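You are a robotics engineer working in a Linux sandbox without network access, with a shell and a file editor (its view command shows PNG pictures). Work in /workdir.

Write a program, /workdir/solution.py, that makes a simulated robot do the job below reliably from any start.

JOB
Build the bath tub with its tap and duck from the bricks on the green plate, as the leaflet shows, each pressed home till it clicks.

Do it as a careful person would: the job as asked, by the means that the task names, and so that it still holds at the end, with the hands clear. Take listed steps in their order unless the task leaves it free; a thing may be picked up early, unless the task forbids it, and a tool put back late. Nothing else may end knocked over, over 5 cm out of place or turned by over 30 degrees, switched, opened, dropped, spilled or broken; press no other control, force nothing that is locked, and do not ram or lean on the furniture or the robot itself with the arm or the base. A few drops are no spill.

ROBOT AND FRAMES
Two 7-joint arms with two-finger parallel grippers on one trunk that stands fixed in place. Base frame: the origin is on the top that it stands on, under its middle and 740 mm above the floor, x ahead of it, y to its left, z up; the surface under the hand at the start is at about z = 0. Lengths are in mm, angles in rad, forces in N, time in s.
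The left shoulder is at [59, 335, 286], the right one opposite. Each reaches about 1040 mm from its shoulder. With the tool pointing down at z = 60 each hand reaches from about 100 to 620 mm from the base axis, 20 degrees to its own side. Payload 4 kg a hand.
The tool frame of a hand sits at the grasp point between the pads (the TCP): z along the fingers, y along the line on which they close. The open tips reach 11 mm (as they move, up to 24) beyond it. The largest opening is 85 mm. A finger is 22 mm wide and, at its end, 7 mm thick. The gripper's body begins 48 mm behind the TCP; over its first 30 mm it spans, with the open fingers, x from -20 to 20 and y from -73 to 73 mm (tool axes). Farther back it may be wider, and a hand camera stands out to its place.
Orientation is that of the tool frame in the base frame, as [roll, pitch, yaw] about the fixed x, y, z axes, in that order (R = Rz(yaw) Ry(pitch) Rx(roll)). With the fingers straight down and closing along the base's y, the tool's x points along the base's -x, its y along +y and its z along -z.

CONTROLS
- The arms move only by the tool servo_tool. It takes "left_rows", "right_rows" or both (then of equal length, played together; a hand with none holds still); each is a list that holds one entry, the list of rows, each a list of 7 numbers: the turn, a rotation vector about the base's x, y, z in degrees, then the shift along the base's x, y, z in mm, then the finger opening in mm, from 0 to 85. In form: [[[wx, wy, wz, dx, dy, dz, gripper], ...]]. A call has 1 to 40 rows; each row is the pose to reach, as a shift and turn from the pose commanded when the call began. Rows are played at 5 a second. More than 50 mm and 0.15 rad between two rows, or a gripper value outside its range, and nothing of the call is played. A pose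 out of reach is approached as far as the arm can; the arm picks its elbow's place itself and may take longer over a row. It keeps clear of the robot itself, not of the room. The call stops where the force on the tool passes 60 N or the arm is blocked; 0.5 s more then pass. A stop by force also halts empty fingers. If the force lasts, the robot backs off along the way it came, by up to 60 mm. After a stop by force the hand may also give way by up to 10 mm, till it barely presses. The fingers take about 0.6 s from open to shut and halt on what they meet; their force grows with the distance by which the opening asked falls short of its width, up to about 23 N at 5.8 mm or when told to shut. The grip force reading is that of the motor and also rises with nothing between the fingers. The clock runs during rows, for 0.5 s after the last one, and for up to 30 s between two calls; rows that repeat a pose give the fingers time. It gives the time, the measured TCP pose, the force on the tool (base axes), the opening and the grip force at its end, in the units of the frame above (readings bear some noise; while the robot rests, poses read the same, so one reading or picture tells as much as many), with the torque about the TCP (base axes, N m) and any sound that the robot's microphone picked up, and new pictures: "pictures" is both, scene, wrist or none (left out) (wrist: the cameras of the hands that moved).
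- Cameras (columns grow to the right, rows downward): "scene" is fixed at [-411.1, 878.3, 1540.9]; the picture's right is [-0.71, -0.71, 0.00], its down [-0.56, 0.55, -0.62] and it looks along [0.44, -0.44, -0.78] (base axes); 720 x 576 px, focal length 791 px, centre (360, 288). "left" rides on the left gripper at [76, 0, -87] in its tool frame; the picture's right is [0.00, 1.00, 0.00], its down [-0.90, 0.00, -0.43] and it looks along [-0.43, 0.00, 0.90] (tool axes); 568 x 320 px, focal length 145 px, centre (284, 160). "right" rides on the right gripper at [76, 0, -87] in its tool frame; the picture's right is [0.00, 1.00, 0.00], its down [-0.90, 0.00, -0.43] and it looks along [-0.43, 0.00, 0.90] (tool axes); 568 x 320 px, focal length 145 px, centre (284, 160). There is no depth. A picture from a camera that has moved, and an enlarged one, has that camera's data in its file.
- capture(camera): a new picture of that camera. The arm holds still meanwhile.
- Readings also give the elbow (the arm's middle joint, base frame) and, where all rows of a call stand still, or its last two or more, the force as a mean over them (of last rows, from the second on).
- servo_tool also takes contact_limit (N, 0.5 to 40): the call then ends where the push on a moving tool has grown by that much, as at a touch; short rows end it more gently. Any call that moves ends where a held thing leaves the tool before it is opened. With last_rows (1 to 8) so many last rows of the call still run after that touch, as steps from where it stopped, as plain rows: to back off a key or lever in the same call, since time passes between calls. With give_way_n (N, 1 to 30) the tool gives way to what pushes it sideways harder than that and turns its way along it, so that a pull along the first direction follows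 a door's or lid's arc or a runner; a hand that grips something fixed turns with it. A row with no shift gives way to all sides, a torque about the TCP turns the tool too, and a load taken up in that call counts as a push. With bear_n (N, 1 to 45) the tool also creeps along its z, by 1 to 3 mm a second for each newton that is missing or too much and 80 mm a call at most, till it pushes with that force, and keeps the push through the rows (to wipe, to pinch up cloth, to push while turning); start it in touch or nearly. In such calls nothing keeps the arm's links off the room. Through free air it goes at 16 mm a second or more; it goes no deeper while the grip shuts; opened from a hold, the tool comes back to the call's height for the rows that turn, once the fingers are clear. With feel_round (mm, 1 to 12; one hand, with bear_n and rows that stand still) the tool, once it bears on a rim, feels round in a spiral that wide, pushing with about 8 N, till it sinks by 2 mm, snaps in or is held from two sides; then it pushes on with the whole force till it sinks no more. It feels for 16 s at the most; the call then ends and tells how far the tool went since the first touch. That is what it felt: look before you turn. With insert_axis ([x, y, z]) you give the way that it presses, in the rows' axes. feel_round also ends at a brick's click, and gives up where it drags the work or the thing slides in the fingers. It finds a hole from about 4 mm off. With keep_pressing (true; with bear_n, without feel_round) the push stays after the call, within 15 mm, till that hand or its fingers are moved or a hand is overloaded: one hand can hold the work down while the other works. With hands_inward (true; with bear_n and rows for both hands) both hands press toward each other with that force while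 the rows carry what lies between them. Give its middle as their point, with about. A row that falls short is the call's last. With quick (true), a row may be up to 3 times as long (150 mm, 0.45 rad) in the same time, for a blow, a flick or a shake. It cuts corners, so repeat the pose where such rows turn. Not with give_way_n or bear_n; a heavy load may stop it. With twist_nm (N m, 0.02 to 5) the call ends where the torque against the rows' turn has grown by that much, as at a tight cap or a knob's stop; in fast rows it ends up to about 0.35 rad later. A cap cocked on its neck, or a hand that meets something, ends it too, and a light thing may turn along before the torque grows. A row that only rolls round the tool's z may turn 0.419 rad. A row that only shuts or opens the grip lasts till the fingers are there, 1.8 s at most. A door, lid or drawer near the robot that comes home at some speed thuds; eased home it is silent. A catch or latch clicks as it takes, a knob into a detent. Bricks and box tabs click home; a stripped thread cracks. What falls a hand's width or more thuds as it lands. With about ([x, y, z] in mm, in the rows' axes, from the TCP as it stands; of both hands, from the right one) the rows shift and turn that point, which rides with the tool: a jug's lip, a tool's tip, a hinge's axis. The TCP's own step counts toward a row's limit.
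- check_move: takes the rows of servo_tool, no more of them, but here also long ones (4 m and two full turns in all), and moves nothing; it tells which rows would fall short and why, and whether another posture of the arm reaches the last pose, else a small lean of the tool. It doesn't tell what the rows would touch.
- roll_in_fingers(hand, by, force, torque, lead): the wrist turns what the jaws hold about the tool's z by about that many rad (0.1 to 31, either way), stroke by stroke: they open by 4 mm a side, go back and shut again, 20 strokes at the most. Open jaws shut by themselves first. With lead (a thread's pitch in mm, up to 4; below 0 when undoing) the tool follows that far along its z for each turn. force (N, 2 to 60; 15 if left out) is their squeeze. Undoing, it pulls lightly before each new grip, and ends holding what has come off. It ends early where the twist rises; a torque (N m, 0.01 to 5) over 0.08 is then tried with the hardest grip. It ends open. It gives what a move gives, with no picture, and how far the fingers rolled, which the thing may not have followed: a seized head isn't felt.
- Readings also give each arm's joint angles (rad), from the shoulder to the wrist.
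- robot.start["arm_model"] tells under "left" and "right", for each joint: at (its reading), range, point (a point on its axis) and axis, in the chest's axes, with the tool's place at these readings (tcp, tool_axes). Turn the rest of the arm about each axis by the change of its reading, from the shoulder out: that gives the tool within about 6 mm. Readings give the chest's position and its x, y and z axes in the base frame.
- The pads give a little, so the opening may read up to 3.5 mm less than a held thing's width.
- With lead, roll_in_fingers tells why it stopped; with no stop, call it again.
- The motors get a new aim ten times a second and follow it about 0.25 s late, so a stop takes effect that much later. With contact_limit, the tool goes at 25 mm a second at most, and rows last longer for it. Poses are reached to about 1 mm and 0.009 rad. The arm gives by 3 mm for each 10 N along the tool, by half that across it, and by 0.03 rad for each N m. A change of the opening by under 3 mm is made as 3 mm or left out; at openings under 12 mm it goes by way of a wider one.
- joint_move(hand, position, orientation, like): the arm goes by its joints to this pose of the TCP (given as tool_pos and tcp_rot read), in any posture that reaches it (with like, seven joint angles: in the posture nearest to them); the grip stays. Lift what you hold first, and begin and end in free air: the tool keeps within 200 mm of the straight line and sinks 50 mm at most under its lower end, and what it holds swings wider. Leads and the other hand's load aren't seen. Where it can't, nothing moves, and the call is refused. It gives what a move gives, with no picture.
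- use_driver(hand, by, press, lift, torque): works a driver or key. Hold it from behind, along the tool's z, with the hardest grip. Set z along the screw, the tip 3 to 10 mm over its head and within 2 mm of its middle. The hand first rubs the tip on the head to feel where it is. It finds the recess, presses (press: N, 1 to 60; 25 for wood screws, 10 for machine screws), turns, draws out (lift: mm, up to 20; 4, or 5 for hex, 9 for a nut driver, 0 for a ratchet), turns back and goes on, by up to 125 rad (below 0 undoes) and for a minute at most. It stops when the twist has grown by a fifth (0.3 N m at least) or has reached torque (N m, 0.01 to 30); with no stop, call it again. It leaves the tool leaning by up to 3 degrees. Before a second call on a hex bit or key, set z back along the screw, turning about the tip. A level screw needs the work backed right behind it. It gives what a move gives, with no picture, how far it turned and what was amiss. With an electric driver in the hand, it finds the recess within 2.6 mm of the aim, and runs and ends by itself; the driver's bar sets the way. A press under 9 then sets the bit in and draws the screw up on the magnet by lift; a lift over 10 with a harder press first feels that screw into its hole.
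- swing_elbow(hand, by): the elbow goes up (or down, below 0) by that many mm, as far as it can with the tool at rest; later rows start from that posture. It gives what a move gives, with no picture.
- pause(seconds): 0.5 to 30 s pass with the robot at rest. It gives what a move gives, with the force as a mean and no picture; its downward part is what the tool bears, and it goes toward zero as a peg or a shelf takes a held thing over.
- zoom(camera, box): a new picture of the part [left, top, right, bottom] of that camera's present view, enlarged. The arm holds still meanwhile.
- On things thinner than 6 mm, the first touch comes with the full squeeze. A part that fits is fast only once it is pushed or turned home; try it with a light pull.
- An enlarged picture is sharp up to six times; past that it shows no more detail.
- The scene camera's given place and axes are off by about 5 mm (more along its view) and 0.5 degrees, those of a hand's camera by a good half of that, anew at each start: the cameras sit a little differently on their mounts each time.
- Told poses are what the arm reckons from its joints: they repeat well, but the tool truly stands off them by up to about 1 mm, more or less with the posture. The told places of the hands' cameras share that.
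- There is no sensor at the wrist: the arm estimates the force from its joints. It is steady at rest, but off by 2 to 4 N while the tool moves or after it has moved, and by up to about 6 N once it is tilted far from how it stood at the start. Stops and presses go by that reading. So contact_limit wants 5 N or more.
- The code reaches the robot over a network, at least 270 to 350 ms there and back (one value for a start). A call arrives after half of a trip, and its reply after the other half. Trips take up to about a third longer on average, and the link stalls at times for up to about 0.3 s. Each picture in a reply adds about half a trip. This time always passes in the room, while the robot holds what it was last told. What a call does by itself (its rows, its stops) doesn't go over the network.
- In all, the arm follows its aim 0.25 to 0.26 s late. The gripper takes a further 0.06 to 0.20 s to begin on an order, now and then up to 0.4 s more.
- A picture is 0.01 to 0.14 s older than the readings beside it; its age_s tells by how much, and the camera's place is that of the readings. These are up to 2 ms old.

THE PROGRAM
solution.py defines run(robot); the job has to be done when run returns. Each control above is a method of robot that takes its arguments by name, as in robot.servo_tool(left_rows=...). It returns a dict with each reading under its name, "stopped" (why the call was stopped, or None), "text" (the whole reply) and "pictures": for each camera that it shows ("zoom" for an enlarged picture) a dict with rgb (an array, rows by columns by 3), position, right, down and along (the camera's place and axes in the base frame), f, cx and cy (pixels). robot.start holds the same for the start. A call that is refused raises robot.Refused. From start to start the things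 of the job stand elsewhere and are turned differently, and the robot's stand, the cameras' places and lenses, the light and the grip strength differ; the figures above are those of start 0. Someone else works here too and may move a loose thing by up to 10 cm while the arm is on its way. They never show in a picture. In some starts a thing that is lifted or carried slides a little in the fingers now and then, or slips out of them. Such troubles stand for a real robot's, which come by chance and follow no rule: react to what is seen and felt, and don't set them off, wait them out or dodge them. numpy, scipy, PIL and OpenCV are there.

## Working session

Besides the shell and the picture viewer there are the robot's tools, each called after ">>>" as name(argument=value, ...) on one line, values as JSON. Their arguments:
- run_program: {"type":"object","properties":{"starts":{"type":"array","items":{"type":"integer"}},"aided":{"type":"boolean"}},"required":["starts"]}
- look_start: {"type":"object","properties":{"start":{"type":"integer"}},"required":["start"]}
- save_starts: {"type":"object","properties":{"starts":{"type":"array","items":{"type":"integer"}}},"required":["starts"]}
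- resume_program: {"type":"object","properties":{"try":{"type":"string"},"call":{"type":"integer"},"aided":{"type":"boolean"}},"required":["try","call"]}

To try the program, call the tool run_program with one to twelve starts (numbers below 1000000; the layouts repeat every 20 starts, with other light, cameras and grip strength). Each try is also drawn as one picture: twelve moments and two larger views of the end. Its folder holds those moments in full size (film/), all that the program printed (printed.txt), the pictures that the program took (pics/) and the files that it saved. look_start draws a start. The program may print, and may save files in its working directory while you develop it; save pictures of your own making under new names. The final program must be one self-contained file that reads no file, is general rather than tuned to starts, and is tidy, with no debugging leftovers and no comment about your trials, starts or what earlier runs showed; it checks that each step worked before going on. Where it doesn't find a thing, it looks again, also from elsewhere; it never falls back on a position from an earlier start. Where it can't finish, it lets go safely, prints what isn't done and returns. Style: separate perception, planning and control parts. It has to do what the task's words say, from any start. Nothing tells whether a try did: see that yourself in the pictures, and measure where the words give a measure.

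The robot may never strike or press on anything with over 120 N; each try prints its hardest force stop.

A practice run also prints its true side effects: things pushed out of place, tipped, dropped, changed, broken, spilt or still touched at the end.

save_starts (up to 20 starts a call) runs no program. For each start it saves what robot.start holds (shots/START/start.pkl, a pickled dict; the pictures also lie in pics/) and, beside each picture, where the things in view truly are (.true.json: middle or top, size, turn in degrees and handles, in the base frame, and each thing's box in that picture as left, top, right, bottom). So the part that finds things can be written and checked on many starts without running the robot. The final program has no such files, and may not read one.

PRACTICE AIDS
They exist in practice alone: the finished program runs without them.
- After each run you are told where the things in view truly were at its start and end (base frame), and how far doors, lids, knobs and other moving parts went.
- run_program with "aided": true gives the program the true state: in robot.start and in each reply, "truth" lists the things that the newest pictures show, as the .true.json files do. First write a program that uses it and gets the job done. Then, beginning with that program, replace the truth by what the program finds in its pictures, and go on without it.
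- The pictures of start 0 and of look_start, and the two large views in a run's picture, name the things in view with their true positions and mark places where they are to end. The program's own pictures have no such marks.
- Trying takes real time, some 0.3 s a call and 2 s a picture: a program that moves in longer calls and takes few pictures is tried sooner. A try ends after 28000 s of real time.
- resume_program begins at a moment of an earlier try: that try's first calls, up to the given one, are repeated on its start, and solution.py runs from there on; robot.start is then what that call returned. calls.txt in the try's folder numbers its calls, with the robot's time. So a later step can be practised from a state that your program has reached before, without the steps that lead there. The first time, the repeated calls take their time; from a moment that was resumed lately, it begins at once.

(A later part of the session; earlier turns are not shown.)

>>> run_program(starts=[612,613,614,615,616,617,618,619,621,623,625,629])

```text
start 612: the program ran to its end; ended at 926 s after 523 calls; force stops 0; side effects: none; picture: runs/028_start612/film.png
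truly, at the start (base frame, mm): green base plate middle [354.0, 41.0, 11.0], turned 160.0 degrees; pink round brick middle [311.0, 498.0, 12.0], turned -144.0 degrees; pink round brick middle [332.0, -76.0, 18.0], turned 28.0 degrees; white two-by-eight brick middle [409.0, -169.0, 18.0], turned -101.0 degrees; white two-by-four brick middle [319.0, 295.0, 18.0], turned 92.0 degrees; white two-by-two brick middle [428.0, 223.0, 18.0], turned 130.0 degrees; white two-by-four brick middle [360.0, -341.0, 12.0], turned 0.0 degrees; light blue two-by-four building plate middle [177.0, -138.0, 5.0], turned -83.0 degrees; light blue two-by-four building plate middle [473.0, 420.0, 10.0], turned 12.0 degrees; grey round brick middle [218.0, 294.0, 16.0], turned -9.0 degrees; grey round brick middle [214.0, -356.0, 12.0], turned 44.0 degrees; grey two-by-three building plate middle [192.0, 483.0, 5.0], turned 20.0 degrees; yellow two-by-three brick middle [271.0, 380.0, 18.0], turned -24.0 degrees; orange two-by-three building plate middle [330.0, -239.0, 11.0], turned -178.0 degrees; yellow two-by-two brick middle [234.0, 203.0, 18.0], turned 101.0 degrees; purple t-shirt middle [626.0, -222.0, 31.0], its own corners (two of the hem, then the upper outer ends) [[594.0, -233.0, 9.0], [620.0, -240.0, 1.0], [684.0, -308.0, 1.0], [599.0, -122.0, 2.0]], the middle of its top edge [670.0, -205.0, 2.0], 21% lying open
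truly, at the end (base frame, mm): green base plate middle [348.0, 42.0, 11.0], turned 161.0 degrees; pink round brick middle [303.0, 58.0, 24.0], turned -109.0 degrees; pink round brick middle [393.0, 26.0, 24.0], turned 71.0 degrees; white two-by-eight brick middle [348.0, 42.0, 43.0], turned 161.0 degrees; white two-by-four brick middle [303.0, 58.0, 63.0], turned -19.0 degrees; white two-by-two brick middle [348.0, 42.0, 63.0], turned 71.0 degrees; white two-by-four brick middle [393.0, 26.0, 63.0], turned -19.0 degrees; light blue two-by-four building plate middle [363.0, 36.0, 75.0], turned -19.0 degrees; light blue two-by-four building plate middle [303.0, 58.0, 75.0], turned -19.0 degrees; grey round brick middle [409.0, 20.0, 101.0], turned 71.0 degrees; grey round brick middle [409.0, 20.0, 82.0], turned 71.0 degrees; grey two-by-three building plate middle [401.0, 23.0, 114.0], turned -19.0 degrees; yellow two-by-three brick middle [310.0, 55.0, 88.0], turned -19.0 degrees; orange two-by-three building plate middle [326.0, 50.0, 101.0], turned 161.0 degrees; yellow two-by-two brick middle [318.0, 52.0, 114.0], turned 160.0 degrees
Setback at piece 6 of 14: no white 2x4 brick is to be had.
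The bath tub is built.

start 613: the program ran to its end; ended at 831 s after 448 calls; force stops 0; side effects: none; picture: runs/028_start613/film.png
truly, at the start (base frame, mm): green base plate middle [358.0, 15.0, 11.0], turned 88.0 degrees; pink round brick middle [389.0, 431.0, 12.0], turned -78.0 degrees; pink round brick middle [180.0, -177.0, 12.0], turned -102.0 degrees; white two-by-eight brick middle [391.0, -322.0, 18.0], turned -179.0 degrees; white two-by-four brick middle [334.0, 186.0, 18.0], turned 6.0 degrees; white two-by-two brick middle [413.0, 180.0, 18.0], turned -18.0 degrees; white two-by-four brick middle [265.0, -374.0, 16.0], turned -19.0 degrees; light blue two-by-four building plate middle [357.0, -128.0, 11.0], turned -88.0 degrees; light blue two-by-four building plate middle [468.0, 355.0, 11.0], turned -28.0 degrees; grey round brick middle [230.0, -77.0, 18.0], turned -100.0 degrees; grey round brick middle [309.0, -266.0, 18.0], turned 124.0 degrees; grey two-by-three building plate middle [183.0, 263.0, 5.0], turned 105.0 degrees; yellow two-by-three brick middle [313.0, 336.0, 18.0], turned 84.0 degrees; orange two-by-three building plate middle [202.0, -241.0, 5.0], turned -94.0 degrees; yellow two-by-two brick middle [212.0, 122.0, 16.0], turned 64.0 degrees; purple t-shirt middle [626.0, -272.0, 31.0], its own corners (two of the hem, then the upper outer ends) [[594.0, -283.0, 9.0], [620.0, -290.0, 1.0], [684.0, -358.0, 1.0], [599.0, -172.0, 2.0]], the middle of its top edge [670.0, -255.0, 2.0], 21% lying open
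truly, at the end (base frame, mm): green base plate middle [353.0, 18.0, 11.0], turned 88.0 degrees; pink round brick middle [355.0, 66.0, 24.0], turned -92.0 degrees; pink round brick middle [352.0, -30.0, 24.0], turned 178.0 degrees; white two-by-eight brick middle [353.0, 18.0, 43.0], turned -92.0 degrees; white two-by-four brick middle [355.0, 66.0, 63.0], turned 88.0 degrees; white two-by-two brick middle [353.0, 18.0, 63.0], turned -2.0 degrees; white two-by-four brick middle [352.0, -30.0, 63.0], turned -92.0 degrees; light blue two-by-four building plate middle [354.0, 34.0, 75.0], turned -92.0 degrees; light blue two-by-four building plate middle [352.0, -30.0, 75.0], turned -92.0 degrees; grey round brick middle [356.0, 82.0, 82.0], turned -92.0 degrees; grey round brick middle [356.0, 82.0, 101.0], turned 178.0 degrees; grey two-by-three building plate middle [355.0, 74.0, 114.0], turned 88.0 degrees; yellow two-by-three brick middle [352.0, -22.0, 88.0], turned 88.0 degrees; orange two-by-three building plate middle [352.0, -6.0, 101.0], turned -92.0 degrees; yellow two-by-two brick middle [352.0, -14.0, 114.0], turned 88.0 degrees
The bath tub is built.

start 614: the program ran to its end; ended at 849 s after 481 calls; force stops 0; side effects: none; picture: runs/028_start614/film.png
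truly, at the start (base frame, mm): green base plate middle [401.0, -2.0, 11.0], turned -172.0 degrees; pink round brick middle [358.0, 415.0, 12.0], turned -65.0 degrees; pink round brick middle [219.0, -101.0, 15.0], turned 19.0 degrees; white two-by-eight brick middle [381.0, -214.0, 18.0], turned 92.0 degrees; white two-by-four brick middle [330.0, 165.0, 18.0], turned 88.0 degrees; white two-by-two brick middle [435.0, 223.0, 18.0], turned -14.0 degrees; white two-by-four brick middle [349.0, -347.0, 18.0], turned 119.0 degrees; light blue two-by-four building plate middle [318.0, -186.0, 11.0], turned 91.0 degrees; light blue two-by-four building plate middle [450.0, 309.0, 11.0], turned 91.0 degrees; grey round brick middle [250.0, 87.0, 18.0], turned 42.0 degrees; grey round brick middle [203.0, -406.0, 12.0], turned -95.0 degrees; grey two-by-three building plate middle [160.0, 285.0, 5.0], turned -114.0 degrees; yellow two-by-three brick middle [268.0, 421.0, 12.0], turned 99.0 degrees; orange two-by-three building plate middle [222.0, -280.0, 11.0], turned 18.0 degrees; yellow two-by-two brick middle [245.0, 140.0, 18.0], turned -77.0 degrees; brick tub leaflet middle [620.0, 310.0, 133.0], turned -90.0 degrees
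truly, at the end (base frame, mm): green base plate middle [397.0, -3.0, 11.0], turned -172.0 degrees; pink round brick middle [444.0, 4.0, 24.0], turned 8.0 degrees; pink round brick middle [349.0, -10.0, 24.0], turned 8.0 degrees; white two-by-eight brick middle [397.0, -2.0, 43.0], turned 8.0 degrees; white two-by-four brick middle [349.0, -9.0, 63.0], turned 8.0 degrees; white two-by-two brick middle [397.0, -2.0, 63.0], turned 8.0 degrees; white two-by-four brick middle [444.0, 5.0, 63.0], turned -172.0 degrees; light blue two-by-four building plate middle [444.0, 5.0, 75.0], turned -172.0 degrees; light blue two-by-four building plate middle [381.0, -5.0, 75.0], turned 8.0 degrees; grey round brick middle [333.0, -12.0, 82.0], turned 98.0 degrees; grey round brick middle [333.0, -12.0, 101.0], turned -172.0 degrees; grey two-by-three building plate middle [341.0, -11.0, 114.0], turned -172.0 degrees; yellow two-by-three brick middle [436.0, 3.0, 88.0], turned 8.0 degrees; orange two-by-three building plate middle [420.0, 1.0, 101.0], turned 8.0 degrees; yellow two-by-two brick middle [428.0, 2.0, 114.0], turned -82.0 degrees
The bath tub is built.

start 615: the program ran to its end; ended at 874 s after 468 calls; force stops 0; side effects: none; picture: runs/028_start615/film.png
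truly, at the start (base frame, mm): green base plate middle [399.0, 15.0, 11.0], turned -42.0 degrees; pink round brick middle [266.0, 410.0, 12.0], turned 81.0 degrees; pink round brick middle [240.0, -147.0, 18.0], turned -126.0 degrees; white two-by-eight brick middle [367.0, -276.0, 18.0], turned 163.0 degrees; white two-by-four brick middle [326.0, 203.0, 18.0], turned -11.0 degrees; white two-by-two brick middle [418.0, 208.0, 18.0], turned -159.0 degrees; white two-by-four brick middle [203.0, -260.0, 15.0], turned -133.0 degrees; light blue two-by-four building plate middle [318.0, -186.0, 11.0], turned 91.0 degrees; light blue two-by-four building plate middle [450.0, 309.0, 11.0], turned 91.0 degrees; grey round brick middle [204.0, 176.0, 12.0], turned -36.0 degrees; grey round brick middle [282.0, -370.0, 15.0], turned 23.0 degrees; grey two-by-three building plate middle [180.0, 365.0, 5.0], turned -45.0 degrees; yellow two-by-three brick middle [329.0, 420.0, 12.0], turned 30.0 degrees; orange two-by-three building plate middle [200.0, -415.0, 5.0], turned -142.0 degrees; yellow two-by-two brick middle [219.0, 72.0, 17.0], turned 98.0 degrees; play board middle [360.0, 0.0, 3.0], turned -90.0 degrees
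truly, at the end (base frame, mm): green base plate middle [393.0, 13.0, 11.0], turned -43.0 degrees; pink round brick middle [428.0, -19.0, 24.0], turned 137.0 degrees; pink round brick middle [357.0, 46.0, 24.0], turned -132.0 degrees; white two-by-eight brick middle [393.0, 13.0, 43.0], turned 138.0 degrees; white two-by-four brick middle [357.0, 46.0, 63.0], turned 137.0 degrees; white two-by-two brick middle [393.0, 13.0, 63.0], turned 47.0 degrees; white two-by-four brick middle [428.0, -19.0, 63.0], turned 138.0 degrees; light blue two-by-four building plate middle [381.0, 24.0, 75.0], turned 137.0 degrees; light blue two-by-four building plate middle [428.0, -19.0, 75.0], turned 138.0 degrees; grey round brick middle [346.0, 57.0, 82.0], turned 47.0 degrees; grey round brick middle [346.0, 57.0, 101.0], turned -43.0 degrees; grey two-by-three building plate middle [352.0, 51.0, 114.0], turned 137.0 degrees; yellow two-by-three brick middle [422.0, -14.0, 88.0], turned -42.0 degrees; orange two-by-three building plate middle [410.0, -3.0, 101.0], turned 137.0 degrees; yellow two-by-two brick middle [416.0, -9.0, 114.0], turned 137.0 degrees
Setback at piece 1 of 14: the pink round brick is not where it was.
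The bath tub is built.

start 616: the program ran to its end; ended at 894 s after 492 calls; force stops 0; side effects: none; picture: runs/028_start616/film.png
truly, at the start (base frame, mm): green base plate middle [349.0, 15.0, 11.0], turned -157.0 degrees; pink round brick middle [318.0, 421.0, 12.0], turned -175.0 degrees; pink round brick middle [233.0, -114.0, 18.0], turned -29.0 degrees; white two-by-eight brick middle [361.0, -211.0, 18.0], turned -46.0 degrees; white two-by-four brick middle [286.0, 146.0, 18.0], turned -157.0 degrees; white two-by-two brick middle [366.0, 171.0, 18.0], turned 76.0 degrees; white two-by-four brick middle [198.0, -240.0, 18.0], turned -73.0 degrees; light blue two-by-four building plate middle [156.0, -100.0, 9.0], turned 9.0 degrees; light blue two-by-four building plate middle [406.0, 330.0, 11.0], turned -137.0 degrees; grey round brick middle [147.0, 155.0, 12.0], turned 149.0 degrees; grey round brick middle [263.0, -247.0, 18.0], turned 92.0 degrees; grey two-by-three building plate middle [160.0, 355.0, 9.0], turned 123.0 degrees; yellow two-by-three brick middle [243.0, 413.0, 12.0], turned 22.0 degrees; orange two-by-three building plate middle [161.0, -421.0, 5.0], turned 73.0 degrees; yellow two-by-two brick middle [160.0, 74.0, 15.0], turned 58.0 degrees; brick tub leaflet middle [582.0, 312.0, 133.0], turned -91.0 degrees
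truly, at the end (base frame, mm): green base plate middle [342.0, 17.0, 11.0], turned -157.0 degrees; pink round brick middle [386.0, 36.0, 24.0], turned -67.0 degrees; pink round brick middle [298.0, -2.0, 24.0], turned -67.0 degrees; white two-by-eight brick middle [342.0, 17.0, 43.0], turned 23.0 degrees; white two-by-four brick middle [386.0, 36.0, 63.0], turned -157.0 degrees; white two-by-two brick middle [342.0, 17.0, 63.0], turned 113.0 degrees; white two-by-four brick middle [298.0, -2.0, 63.0], turned 23.0 degrees; light blue two-by-four building plate middle [386.0, 36.0, 75.0], turned 23.0 degrees; light blue two-by-four building plate middle [327.0, 11.0, 75.0], turned -157.0 degrees; grey round brick middle [283.0, -8.0, 101.0], turned 113.0 degrees; grey round brick middle [283.0, -8.0, 82.0], turned 113.0 degrees; grey two-by-three building plate middle [291.0, -5.0, 114.0], turned -157.0 degrees; yellow two-by-three brick middle [379.0, 33.0, 88.0], turned 23.0 degrees; orange two-by-three building plate middle [364.0, 26.0, 101.0], turned 23.0 degrees; yellow two-by-two brick middle [371.0, 30.0, 114.0], turned 24.0 degrees
Setback at piece 11 of 14: no grey 2x3 plate is to be had.
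The bath tub is built.

start 617: the program ran to its end; ended at 908 s after 499 calls; force stops 0; side effects: none; picture: runs/028_start617/film.png
truly, at the start (base frame, mm): green base plate middle [356.0, 7.0, 11.0], turned -167.0 degrees; pink round brick middle [381.0, 378.0, 12.0], turned -168.0 degrees; pink round brick middle [178.0, -104.0, 12.0], turned -78.0 degrees; white two-by-eight brick middle [417.0, -238.0, 18.0], turned -134.0 degrees; white two-by-four brick middle [377.0, 170.0, 18.0], turned -110.0 degrees; white two-by-two brick middle [315.0, 162.0, 18.0], turned 59.0 degrees; white two-by-four brick middle [304.0, -367.0, 17.0], turned 83.0 degrees; light blue two-by-four building plate middle [284.0, -163.0, 11.0], turned 117.0 degrees; light blue two-by-four building plate middle [476.0, 317.0, 11.0], turned 68.0 degrees; grey round brick middle [219.0, 170.0, 15.0], turned 11.0 degrees; grey round brick middle [362.0, -359.0, 18.0], turned -6.0 degrees; grey two-by-three building plate middle [176.0, 296.0, 5.0], turned 60.0 degrees; yellow two-by-three brick middle [320.0, 415.0, 12.0], turned 112.0 degrees; orange two-by-three building plate middle [210.0, -216.0, 9.0], turned 7.0 degrees; yellow two-by-two brick middle [209.0, 0.0, 15.0], turned 22.0 degrees; purple t-shirt middle [626.0, -272.0, 31.0], its own corners (two of the hem, then the upper outer ends) [[594.0, -283.0, 9.0], [620.0, -290.0, 1.0], [684.0, -358.0, 1.0], [599.0, -172.0, 2.0]], the middle of its top edge [670.0, -255.0, 2.0], 21% lying open
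truly, at the end (base frame, mm): green base plate middle [352.0, 6.0, 11.0], turned -167.0 degrees; pink round brick middle [305.0, -5.0, 24.0], turned -167.0 degrees; pink round brick middle [398.0, 17.0, 24.0], turned -167.0 degrees; white two-by-eight brick middle [352.0, 6.0, 43.0], turned -167.0 degrees; white two-by-four brick middle [398.0, 17.0, 63.0], turned -167.0 degrees; white two-by-two brick middle [352.0, 6.0, 63.0], turned 13.0 degrees; white two-by-four brick middle [305.0, -5.0, 63.0], turned -167.0 degrees; light blue two-by-four building plate middle [367.0, 10.0, 75.0], turned -167.0 degrees; light blue two-by-four building plate middle [305.0, -5.0, 75.0], turned 13.0 degrees; grey round brick middle [414.0, 21.0, 82.0], turned 13.0 degrees; grey round brick middle [414.0, 21.0, 101.0], turned -77.0 degrees; grey two-by-three building plate middle [406.0, 19.0, 114.0], turned 13.0 degrees; yellow two-by-three brick middle [313.0, -3.0, 88.0], turned 13.0 degrees; orange two-by-three building plate middle [328.0, 1.0, 101.0], turned 13.0 degrees; yellow two-by-two brick middle [320.0, -1.0, 114.0], turned 13.0 degrees
The bath tub is built.

start 618: the program ran to its end; ended at 857 s after 487 calls; force stops 0; side effects: none; picture: runs/028_start618/film.png
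truly, at the start (base frame, mm): green base plate middle [272.0, 69.0, 11.0], turned -8.0 degrees; pink round brick middle [332.0, 425.0, 12.0], turned -23.0 degrees; pink round brick middle [214.0, -153.0, 15.0], turned -135.0 degrees; white two-by-eight brick middle [414.0, -233.0, 18.0], turned -45.0 degrees; white two-by-four brick middle [319.0, 245.0, 18.0], turned 92.0 degrees; white two-by-two brick middle [435.0, 214.0, 18.0], turned 34.0 degrees; white two-by-four brick middle [275.0, -404.0, 12.0], turned 129.0 degrees; light blue two-by-four building plate middle [182.0, -335.0, 5.0], turned 133.0 degrees; light blue two-by-four building plate middle [450.0, 309.0, 11.0], turned 91.0 degrees; grey round brick middle [254.0, 161.0, 18.0], turned 100.0 degrees; grey round brick middle [203.0, -228.0, 12.0], turned -11.0 degrees; grey two-by-three building plate middle [256.0, 297.0, 11.0], turned -1.0 degrees; yellow two-by-three brick middle [427.0, 430.0, 12.0], turned 83.0 degrees; orange two-by-three building plate middle [275.0, -276.0, 11.0], turned -124.0 degrees; yellow two-by-two brick middle [195.0, 228.0, 12.0], turned 111.0 degrees; brick tub leaflet middle [621.0, 322.0, 133.0], turned -89.0 degrees
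truly, at the end (base frame, mm): green base plate middle [269.0, 65.0, 11.0], turned -8.0 degrees; pink round brick middle [222.0, 72.0, 24.0], turned 82.0 degrees; pink round brick middle [317.0, 58.0, 24.0], turned -98.0 degrees; white two-by-eight brick middle [270.0, 65.0, 43.0], turned -8.0 degrees; white two-by-four brick middle [317.0, 58.0, 63.0], turned -8.0 degrees; white two-by-two brick middle [270.0, 65.0, 63.0], turned -8.0 degrees; white two-by-four brick middle [222.0, 72.0, 63.0], turned 172.0 degrees; light blue two-by-four building plate middle [222.0, 72.0, 75.0], turned 172.0 degrees; light blue two-by-four building plate middle [285.0, 62.0, 75.0], turned 172.0 degrees; grey round brick middle [333.0, 55.0, 101.0], turned 81.0 degrees; grey round brick middle [333.0, 55.0, 82.0], turned -8.0 degrees; grey two-by-three building plate middle [325.0, 56.0, 114.0], turned -9.0 degrees; yellow two-by-three brick middle [230.0, 71.0, 88.0], turned -9.0 degrees; orange two-by-three building plate middle [246.0, 68.0, 101.0], turned -8.0 degrees; yellow two-by-two brick middle [238.0, 69.0, 114.0], turned 172.0 degrees
Setback at piece 6 of 14: the white 2x4 brick slipped out of the fingers.
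The bath tub is built.

start 619: the program ran to its end; ended at 810 s after 451 calls; force stops 0; side effects: none; picture: runs/028_start619/film.png
truly, at the start (base frame, mm): green base plate middle [414.0, 10.0, 11.0], turned -53.0 degrees; pink round brick middle [393.0, 433.0, 12.0], turned 106.0 degrees; pink round brick middle [219.0, -139.0, 16.0], turned 103.0 degrees; white two-by-eight brick middle [434.0, -239.0, 18.0], turned -50.0 degrees; white two-by-four brick middle [359.0, 171.0, 18.0], turned 67.0 degrees; white two-by-two brick middle [308.0, 254.0, 18.0], turned 68.0 degrees; white two-by-four brick middle [299.0, -298.0, 18.0], turned 90.0 degrees; light blue two-by-four building plate middle [318.0, -186.0, 11.0], turned 91.0 degrees; light blue two-by-four building plate middle [467.0, 314.0, 11.0], turned 26.0 degrees; grey round brick middle [183.0, 184.0, 12.0], turned -52.0 degrees; grey round brick middle [294.0, -418.0, 12.0], turned 99.0 degrees; grey two-by-three building plate middle [218.0, 348.0, 10.0], turned 56.0 degrees; yellow two-by-three brick middle [336.0, 324.0, 18.0], turned -142.0 degrees; orange two-by-three building plate middle [218.0, -242.0, 10.0], turned 147.0 degrees; yellow two-by-two brick middle [185.0, 110.0, 12.0], turned -118.0 degrees; brick tub leaflet middle [624.0, 352.0, 133.0], turned -90.0 degrees
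truly, at the end (base frame, mm): green base plate middle [408.0, 12.0, 11.0], turned -52.0 degrees; pink round brick middle [379.0, 50.0, 24.0], turned 38.0 degrees; pink round brick middle [438.0, -26.0, 24.0], turned 128.0 degrees; white two-by-eight brick middle [409.0, 12.0, 43.0], turned -52.0 degrees; white two-by-four brick middle [379.0, 50.0, 63.0], turned 128.0 degrees; white two-by-two brick middle [409.0, 12.0, 63.0], turned -142.0 degrees; white two-by-four brick middle [438.0, -26.0, 63.0], turned 128.0 degrees; light blue two-by-four building plate middle [399.0, 24.0, 76.0], turned 128.0 degrees; light blue two-by-four building plate middle [438.0, -26.0, 75.0], turned -52.0 degrees; grey round brick middle [369.0, 62.0, 82.0], turned 38.0 degrees; grey round brick middle [369.0, 62.0, 101.0], turned 38.0 degrees; grey two-by-three building plate middle [374.0, 56.0, 114.0], turned 128.0 degrees; yellow two-by-three brick middle [433.0, -20.0, 88.0], turned -52.0 degrees; orange two-by-three building plate middle [423.0, -7.0, 101.0], turned 128.0 degrees; yellow two-by-two brick middle [428.0, -14.0, 114.0], turned -142.0 degrees
The bath tub is built.

start 621: the program ran to its end; ended at 909 s after 519 calls; force stops 0; side effects: none; picture: runs/028_start621/film.png
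truly, at the start (base frame, mm): green base plate middle [409.0, 97.0, 11.0], turned 169.0 degrees; pink round brick middle [293.0, 528.0, 12.0], turned 93.0 degrees; pink round brick middle [183.0, -185.0, 12.0], turned 1.0 degrees; white two-by-eight brick middle [439.0, -136.0, 18.0], turned 3.0 degrees; white two-by-four brick middle [338.0, 251.0, 18.0], turned 38.0 degrees; white two-by-two brick middle [309.0, 327.0, 18.0], turned -9.0 degrees; white two-by-four brick middle [328.0, -274.0, 16.0], turned -31.0 degrees; light blue two-by-four building plate middle [321.0, -42.0, 11.0], turned 88.0 degrees; light blue two-by-four building plate middle [475.0, 465.0, 11.0], turned -116.0 degrees; grey round brick middle [218.0, 348.0, 16.0], turned -176.0 degrees; grey round brick middle [229.0, -237.0, 18.0], turned 98.0 degrees; grey two-by-three building plate middle [172.0, 437.0, 5.0], turned -11.0 degrees; yellow two-by-three brick middle [372.0, 480.0, 15.0], turned -71.0 degrees; orange two-by-three building plate middle [239.0, -127.0, 11.0], turned -10.0 degrees; yellow two-by-two brick middle [258.0, 136.0, 18.0], turned -99.0 degrees; brick tub leaflet middle [630.0, 431.0, 133.0], turned -89.0 degrees
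truly, at the end (base frame, mm): green base plate middle [406.0, 99.0, 11.0], turned 170.0 degrees; pink round brick middle [453.0, 90.0, 24.0], turned -10.0 degrees; pink round brick middle [359.0, 107.0, 24.0], turned -10.0 degrees; white two-by-eight brick middle [406.0, 99.0, 43.0], turned -10.0 degrees; white two-by-four brick middle [453.0, 90.0, 63.0], turned -10.0 degrees; white two-by-two brick middle [406.0, 99.0, 63.0], turned -10.0 degrees; white two-by-four brick middle [359.0, 107.0, 63.0], turned -10.0 degrees; light blue two-by-four building plate middle [390.0, 102.0, 75.0], turned -10.0 degrees; light blue two-by-four building plate middle [453.0, 91.0, 75.0], turned 170.0 degrees; grey round brick middle [343.0, 110.0, 101.0], turned -100.0 degrees; grey round brick middle [343.0, 110.0, 82.0], turned 80.0 degrees; grey two-by-three building plate middle [351.0, 109.0, 114.0], turned -10.0 degrees; yellow two-by-three brick middle [445.0, 92.0, 88.0], turned 170.0 degrees; orange two-by-three building plate middle [430.0, 95.0, 101.0], turned -10.0 degrees; yellow two-by-two brick middle [438.0, 93.0, 114.0], turned 170.0 degrees
Setback at piece 5 of 14: the white 2x2 brick is not where it was.
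The bath tub is built.

start 623: the program ran to its end; ended at 805 s after 445 calls; force stops 0; side effects: none; picture: runs/028_start623/film.png
truly, at the start (base frame, mm): green base plate middle [323.0, 24.0, 11.0], turned -91.0 degrees; pink round brick middle [352.0, 414.0, 12.0], turned -123.0 degrees; pink round brick middle [272.0, -157.0, 18.0], turned 97.0 degrees; white two-by-eight brick middle [428.0, -248.0, 18.0], turned -129.0 degrees; white two-by-four brick middle [317.0, 234.0, 18.0], turned 92.0 degrees; white two-by-two brick middle [344.0, 151.0, 18.0], turned -84.0 degrees; white two-by-four brick middle [336.0, -357.0, 18.0], turned 75.0 degrees; light blue two-by-four building plate middle [184.0, -170.0, 5.0], turned 96.0 degrees; light blue two-by-four building plate middle [450.0, 309.0, 11.0], turned 91.0 degrees; grey round brick middle [236.0, 94.0, 18.0], turned 138.0 degrees; grey round brick middle [328.0, -257.0, 18.0], turned -168.0 degrees; grey two-by-three building plate middle [203.0, 270.0, 9.0], turned -46.0 degrees; yellow two-by-three brick middle [303.0, 335.0, 18.0], turned 62.0 degrees; orange two-by-three building plate middle [214.0, -250.0, 9.0], turned -80.0 degrees; yellow two-by-two brick middle [185.0, 174.0, 12.0], turned -152.0 degrees; brick tub leaflet middle [620.0, 301.0, 133.0], turned -93.0 degrees
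truly, at the end (base frame, mm): green base plate middle [317.0, 24.0, 11.0], turned -91.0 degrees; pink round brick middle [316.0, -24.0, 24.0], turned 179.0 degrees; pink round brick middle [317.0, 72.0, 24.0], turned 89.0 degrees; white two-by-eight brick middle [317.0, 24.0, 43.0], turned -91.0 degrees; white two-by-four brick middle [317.0, 72.0, 63.0], turned 89.0 degrees; white two-by-two brick middle [317.0, 24.0, 63.0], turned -91.0 degrees; white two-by-four brick middle [316.0, -24.0, 63.0], turned 89.0 degrees; light blue two-by-four building plate middle [316.0, -24.0, 75.0], turned 89.0 degrees; light blue two-by-four building plate middle [317.0, 40.0, 75.0], turned -90.0 degrees; grey round brick middle [317.0, 88.0, 101.0], turned -91.0 degrees; grey round brick middle [317.0, 88.0, 82.0], turned 179.0 degrees; grey two-by-three building plate middle [317.0, 80.0, 114.0], turned 89.0 degrees; yellow two-by-three brick middle [316.0, -16.0, 88.0], turned 89.0 degrees; orange two-by-three building plate middle [316.0, 0.0, 101.0], turned -91.0 degrees; yellow two-by-two brick middle [316.0, -8.0, 114.0], turned -91.0 degrees
The bath tub is built.

start 625: the program ran to its end; ended at 731 s after 423 calls; force stops 0; side effects: none; picture: runs/028_start625/film.png
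truly, at the start (base frame, mm): green base plate middle [372.0, 132.0, 11.0], turned -165.0 degrees; pink round brick middle [319.0, 552.0, 12.0], turned -82.0 degrees; pink round brick middle [201.0, -25.0, 12.0], turned -103.0 degrees; white two-by-eight brick middle [418.0, -116.0, 18.0], turned -156.0 degrees; white two-by-four brick middle [439.0, 335.0, 18.0], turned 85.0 degrees; white two-by-two brick middle [385.0, 259.0, 18.0], turned 2.0 degrees; white two-by-four brick middle [273.0, -329.0, 12.0], turned -135.0 degrees; light blue two-by-four building plate middle [189.0, -85.0, 5.0], turned -16.0 degrees; light blue two-by-four building plate middle [449.0, 424.0, 11.0], turned -161.0 degrees; grey round brick middle [272.0, 265.0, 18.0], turned -89.0 degrees; grey round brick middle [264.0, -204.0, 18.0], turned 79.0 degrees; grey two-by-three building plate middle [172.0, 424.0, 5.0], turned 8.0 degrees; yellow two-by-three brick middle [364.0, 408.0, 18.0], turned -153.0 degrees; orange two-by-three building plate middle [269.0, -156.0, 11.0], turned 2.0 degrees; yellow two-by-two brick middle [185.0, 260.0, 12.0], turned -70.0 degrees; brick tub leaflet middle [618.0, 433.0, 133.0], turned -90.0 degrees
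truly, at the end (base frame, mm): green base plate middle [369.0, 133.0, 11.0], turned -163.0 degrees; pink round brick middle [323.0, 119.0, 24.0], turned -164.0 degrees; pink round brick middle [415.0, 146.0, 24.0], turned 17.0 degrees; white two-by-eight brick middle [369.0, 133.0, 43.0], turned -163.0 degrees; white two-by-four brick middle [323.0, 119.0, 63.0], turned 17.0 degrees; white two-by-two brick middle [369.0, 133.0, 63.0], turned 17.0 degrees; white two-by-four brick middle [415.0, 146.0, 63.0], turned 16.0 degrees; light blue two-by-four building plate middle [353.0, 128.0, 75.0], turned 17.0 degrees; light blue two-by-four building plate middle [415.0, 146.0, 75.0], turned -164.0 degrees; grey round brick middle [307.0, 114.0, 101.0], turned 17.0 degrees; grey round brick middle [307.0, 114.0, 82.0], turned -163.0 degrees; grey two-by-three building plate middle [315.0, 116.0, 114.0], turned 17.0 degrees; yellow two-by-three brick middle [407.0, 144.0, 88.0], turned -163.0 degrees; orange two-by-three building plate middle [392.0, 139.0, 101.0], turned 17.0 degrees; yellow two-by-two brick middle [399.0, 142.0, 114.0], turned -73.0 degrees
The bath tub is built.

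start 629: the program ran to its end; ended at 920 s after 492 calls; force stops 0; side effects: none; picture: runs/028_start629/film.png
truly, at the start (base frame, mm): green base plate middle [244.0, 30.0, 11.0], turned -27.0 degrees; pink round brick middle [379.0, 500.0, 12.0], turned -136.0 degrees; pink round brick middle [199.0, -131.0, 18.0], turned 24.0 degrees; white two-by-eight brick middle [403.0, -151.0, 18.0], turned 106.0 degrees; white two-by-four brick middle [367.0, 220.0, 18.0], turned -71.0 degrees; white two-by-two brick middle [305.0, 274.0, 18.0], turned -132.0 degrees; white two-by-four brick middle [293.0, -282.0, 18.0], turned 159.0 degrees; light blue two-by-four building plate middle [301.0, -109.0, 11.0], turned -146.0 degrees; light blue two-by-four building plate middle [430.0, 368.0, 11.0], turned -114.0 degrees; grey round brick middle [200.0, 273.0, 18.0], turned 5.0 degrees; grey round brick middle [157.0, -243.0, 12.0], turned 104.0 degrees; grey two-by-three building plate middle [160.0, 376.0, 9.0], turned 111.0 degrees; yellow two-by-three brick middle [274.0, 441.0, 12.0], turned 101.0 degrees; orange two-by-three building plate middle [165.0, -348.0, 5.0], turned -146.0 degrees; yellow two-by-two brick middle [164.0, 178.0, 16.0], turned -31.0 degrees; brick tub leaflet middle [576.0, 409.0, 133.0], turned -90.0 degrees
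truly, at the end (base frame, mm): green base plate middle [239.0, 32.0, 11.0], turned -27.0 degrees; pink round brick middle [282.0, 11.0, 24.0], turned 153.0 degrees; pink round brick middle [196.0, 54.0, 24.0], turned -27.0 degrees; white two-by-eight brick middle [239.0, 32.0, 43.0], turned 153.0 degrees; white two-by-four brick middle [196.0, 54.0, 63.0], turned -27.0 degrees; white two-by-two brick middle [239.0, 32.0, 63.0], turned 153.0 degrees; white two-by-four brick middle [282.0, 11.0, 63.0], turned 153.0 degrees; light blue two-by-four building plate middle [254.0, 25.0, 76.0], turned 153.0 degrees; light blue two-by-four building plate middle [196.0, 54.0, 75.0], turned 154.0 degrees; grey round brick middle [297.0, 4.0, 82.0], turned -116.0 degrees; grey round brick middle [297.0, 3.0, 101.0], turned 64.0 degrees; grey two-by-three building plate middle [290.0, 7.0, 114.0], turned 154.0 degrees; yellow two-by-three brick middle [204.0, 50.0, 88.0], turned 154.0 degrees; orange two-by-three building plate middle [218.0, 43.0, 101.0], turned 154.0 degrees; yellow two-by-two brick middle [211.0, 46.0, 114.0], turned -26.0 degrees; brick tub leaflet middle [576.0, 409.0, 133.0], turned -90.0 degrees
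The bath tub is built.
```

```bash
cd /workdir && python - <<'E'
import numpy as np
# plate x,y,turn ; then feet(2), 2x8, 2x4, 2x2, 2x4, water(2), pipes(2), spout, body, beak, head as reported
D={
612:((348,42,161),[(303,58,24),(393,26,24),(348,42,43),(303,58,63),(348,42,63),(393,26,63),(363,36,75),(303,58,75),(409,20,101),(409,20,82),(401,23,114),(310,55,88),(326,50,101),(318,52,114)]),
613:((353,18,88),[(355,66,24),(352,-30,24),(353,18,43),(355,66,63),(353,18,63),(352,-30,63),(354,34,75),(352,-30,75),(356,82,82),(356,82,101),(355,74,114),(352,-22,88),(352,-6,101),(352,-14,114)]),
614:((397,-3,-172),[(444,4,24),(349,-10,24),(397,-2,43),(349,-9,63),(397,-2,63),(444,5,63),(444,5,75),(381,-5,75),(333,-12,82),(333,-12,101),(341,-11,114),(436,3,88),(420,1,101),(428,2,114)]),
615:((393,13,-43),[(428,-19,24),(357,46,24),(393,13,43),(357,46,63),(393,13,63),(428,-19,63),(381,24,75),(428,-19,75),(346,57,82),(346,57,101),(352,51,114),(422,-14,88),(410,-3,101),(416,-9,114)]),
616:((342,17,-157),[(386,36,24),(298,-2,24),(342,17,43),(386,36,63),(342,17,63),(298,-2,63),(386,36,75),(327,11,75),(283,-8,101),(283,-8,82),(291,-5,114),(379,33,88),(364,26,101),(371,30,114)]),
617:((352,6,-167),[(305,-5,24),(398,17,24),(352,6,43),(398,17,63),(352,6,63),(305,-5,63),(367,10,75),(305,-5,75),(414,21,82),(414,21,101),(406,19,114),(313,-3,88),(328,1,101),(320,-1,114)]),
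618:((269,65,-8),[(222,72,24),(317,58,24),(270,65,43),(317,58,63),(270,65,63),(222,72,63),(222,72,75),(285,62,75),(333,55,101),(333,55,82),(325,56,114),(230,71,88),(246,68,101),(238,69,114)]),
619:((408,12,-52),[(379,50,24),(438,-26,24),(409,12,43),(379,50,63),(409,12,63),(438,-26,63),(399,24,76),(438,-26,75),(369,62,82),(369,62,101),(374,56,114),(433,-20,88),(423,-7,101),(428,-14,114)]),
621:((406,99,170),[(453,90,24),(359,107,24),(406,99,43),(453,90,63),(406,99,63),(359,107,63),(390,102,75),(453,91,75),(343,110,101),(343,110,82),(351,109,114),(445,92,88),(430,95,101),(438,93,114)]),
623:((317,24,-91),[(316,-24,24),(317,72,24),(317,24,43),(317,72,63),(317,24,63),(316,-24,63),(316,-24,75),(317,40,75),(317,88,101),(317,88,82),(317,80,114),(316,-16,88),(316,0,101),(316,-8,114)]),
625:((369,133,-163),[(323,119,24),(415,146,24),(369,133,43),(323,119,63),(369,133,63),(415,146,63),(353,128,75),(415,146,75),(307,114,101),(307,114,82),(315,116,114),(407,144,88),(392,139,101),(399,142,114)]),
629:((239,32,-27),[(282,11,24),(196,54,24),(239,32,43),(196,54,63),(239,32,63),(282,11,63),(254,25,76),(196,54,75),(297,4,82),(297,3,101),(290,7,114),(204,50,88),(218,43,101),(211,46,114)])}
import solution as S
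want=np.array([[p[0,3],0,6+p[2,3]+(k.height+S.STUD_H)/2] for k,p in S.MODEL]); names=[k.name for k,_ in S.MODEL]
for s,((x,y,t),P) in D.items():
    best=[]
    for a in np.radians([t,t+180]):
        R=np.array([[np.cos(a),np.sin(a),0],[-np.sin(a),np.cos(a),0],[0,0,1]])
        Q=(np.array(P)-[x,y,0])@R.T
        e=np.array([min((np.abs(q-w) for q,n in zip(Q,names) if n==m),key=np.linalg.norm) for w,m in zip(want,names)])
        best.append(e.max(axis=0))
    print(s,'worst along/across/height mm',min(best,key=np.linalg.norm).round(1))
E
rm -rf __pycache__; md5sum solution.py runs/028_start612/solution.py
```

```text
612 worst along/across/height mm [0.8 0.9 0.4]
613 worst along/across/height mm [0.1 0.8 0.4]
614 worst along/across/height mm [0.7 1.4 0.4]
615 worst along/across/height mm [0.8 0.5 0.4]
616 worst along/across/height mm [0.5 0.6 0.4]
617 worst along/across/height mm [0.8 0.7 0.4]
618 worst along/across/height mm [1.  1.1 0.4]
619 worst along/across/height mm [1.  0.8 0.6]
621 worst along/across/height mm [0.6 0.7 0.4]
623 worst along/across/height mm [0.  1.1 0.4]
625 worst along/across/height mm [0.8 1.  0.4]
629 worst along/across/height mm [0.8 1.4 0.6]
f819b68e70cae602700af3a04bc39260  solution.py
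f819b68e70cae602700af3a04bc39260  runs/028_start612/solution.py
```

View /workdir/runs/028_start618/film.png

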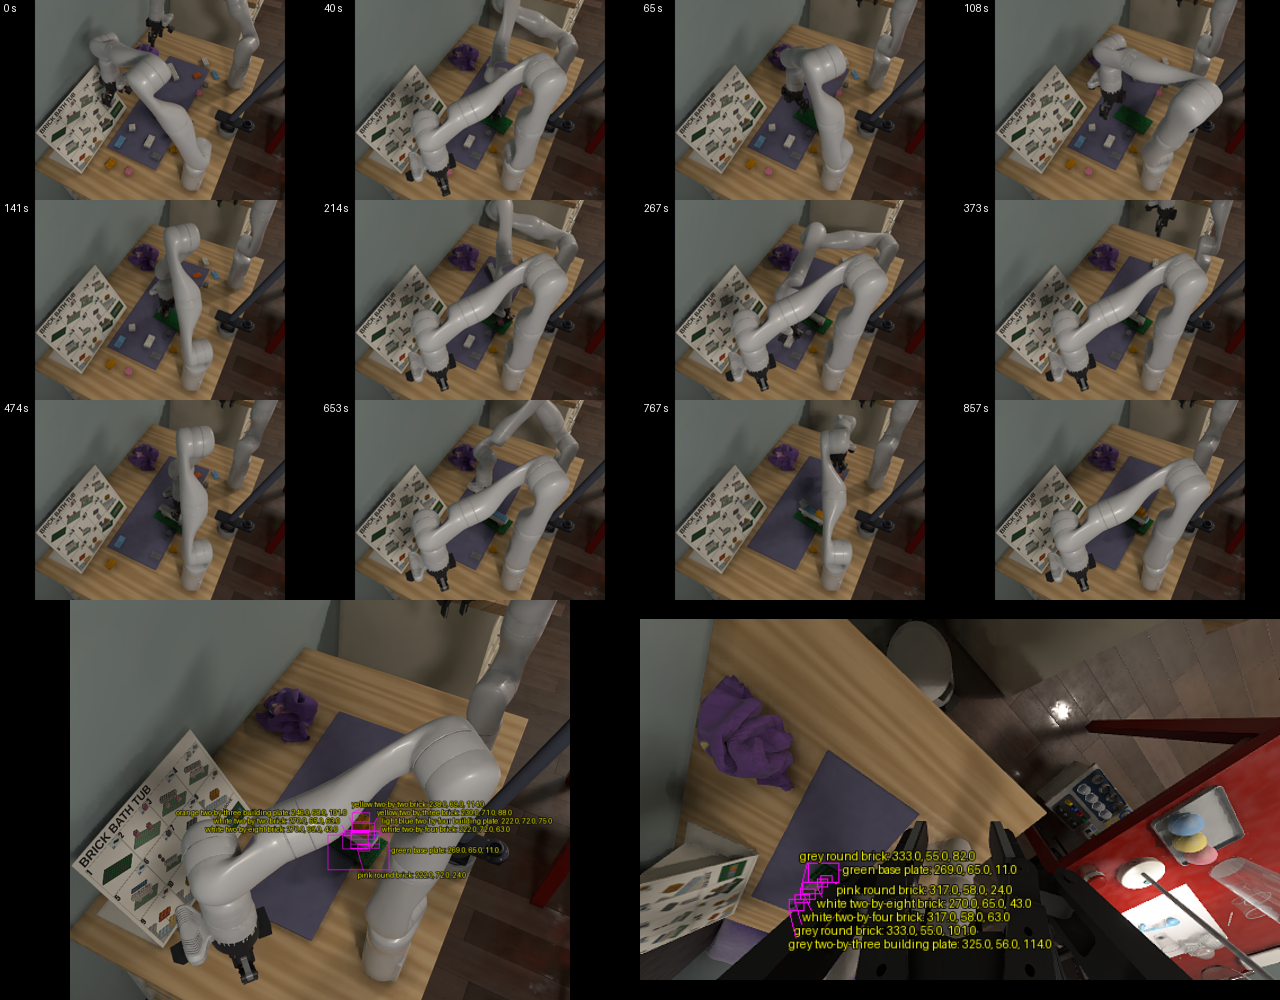

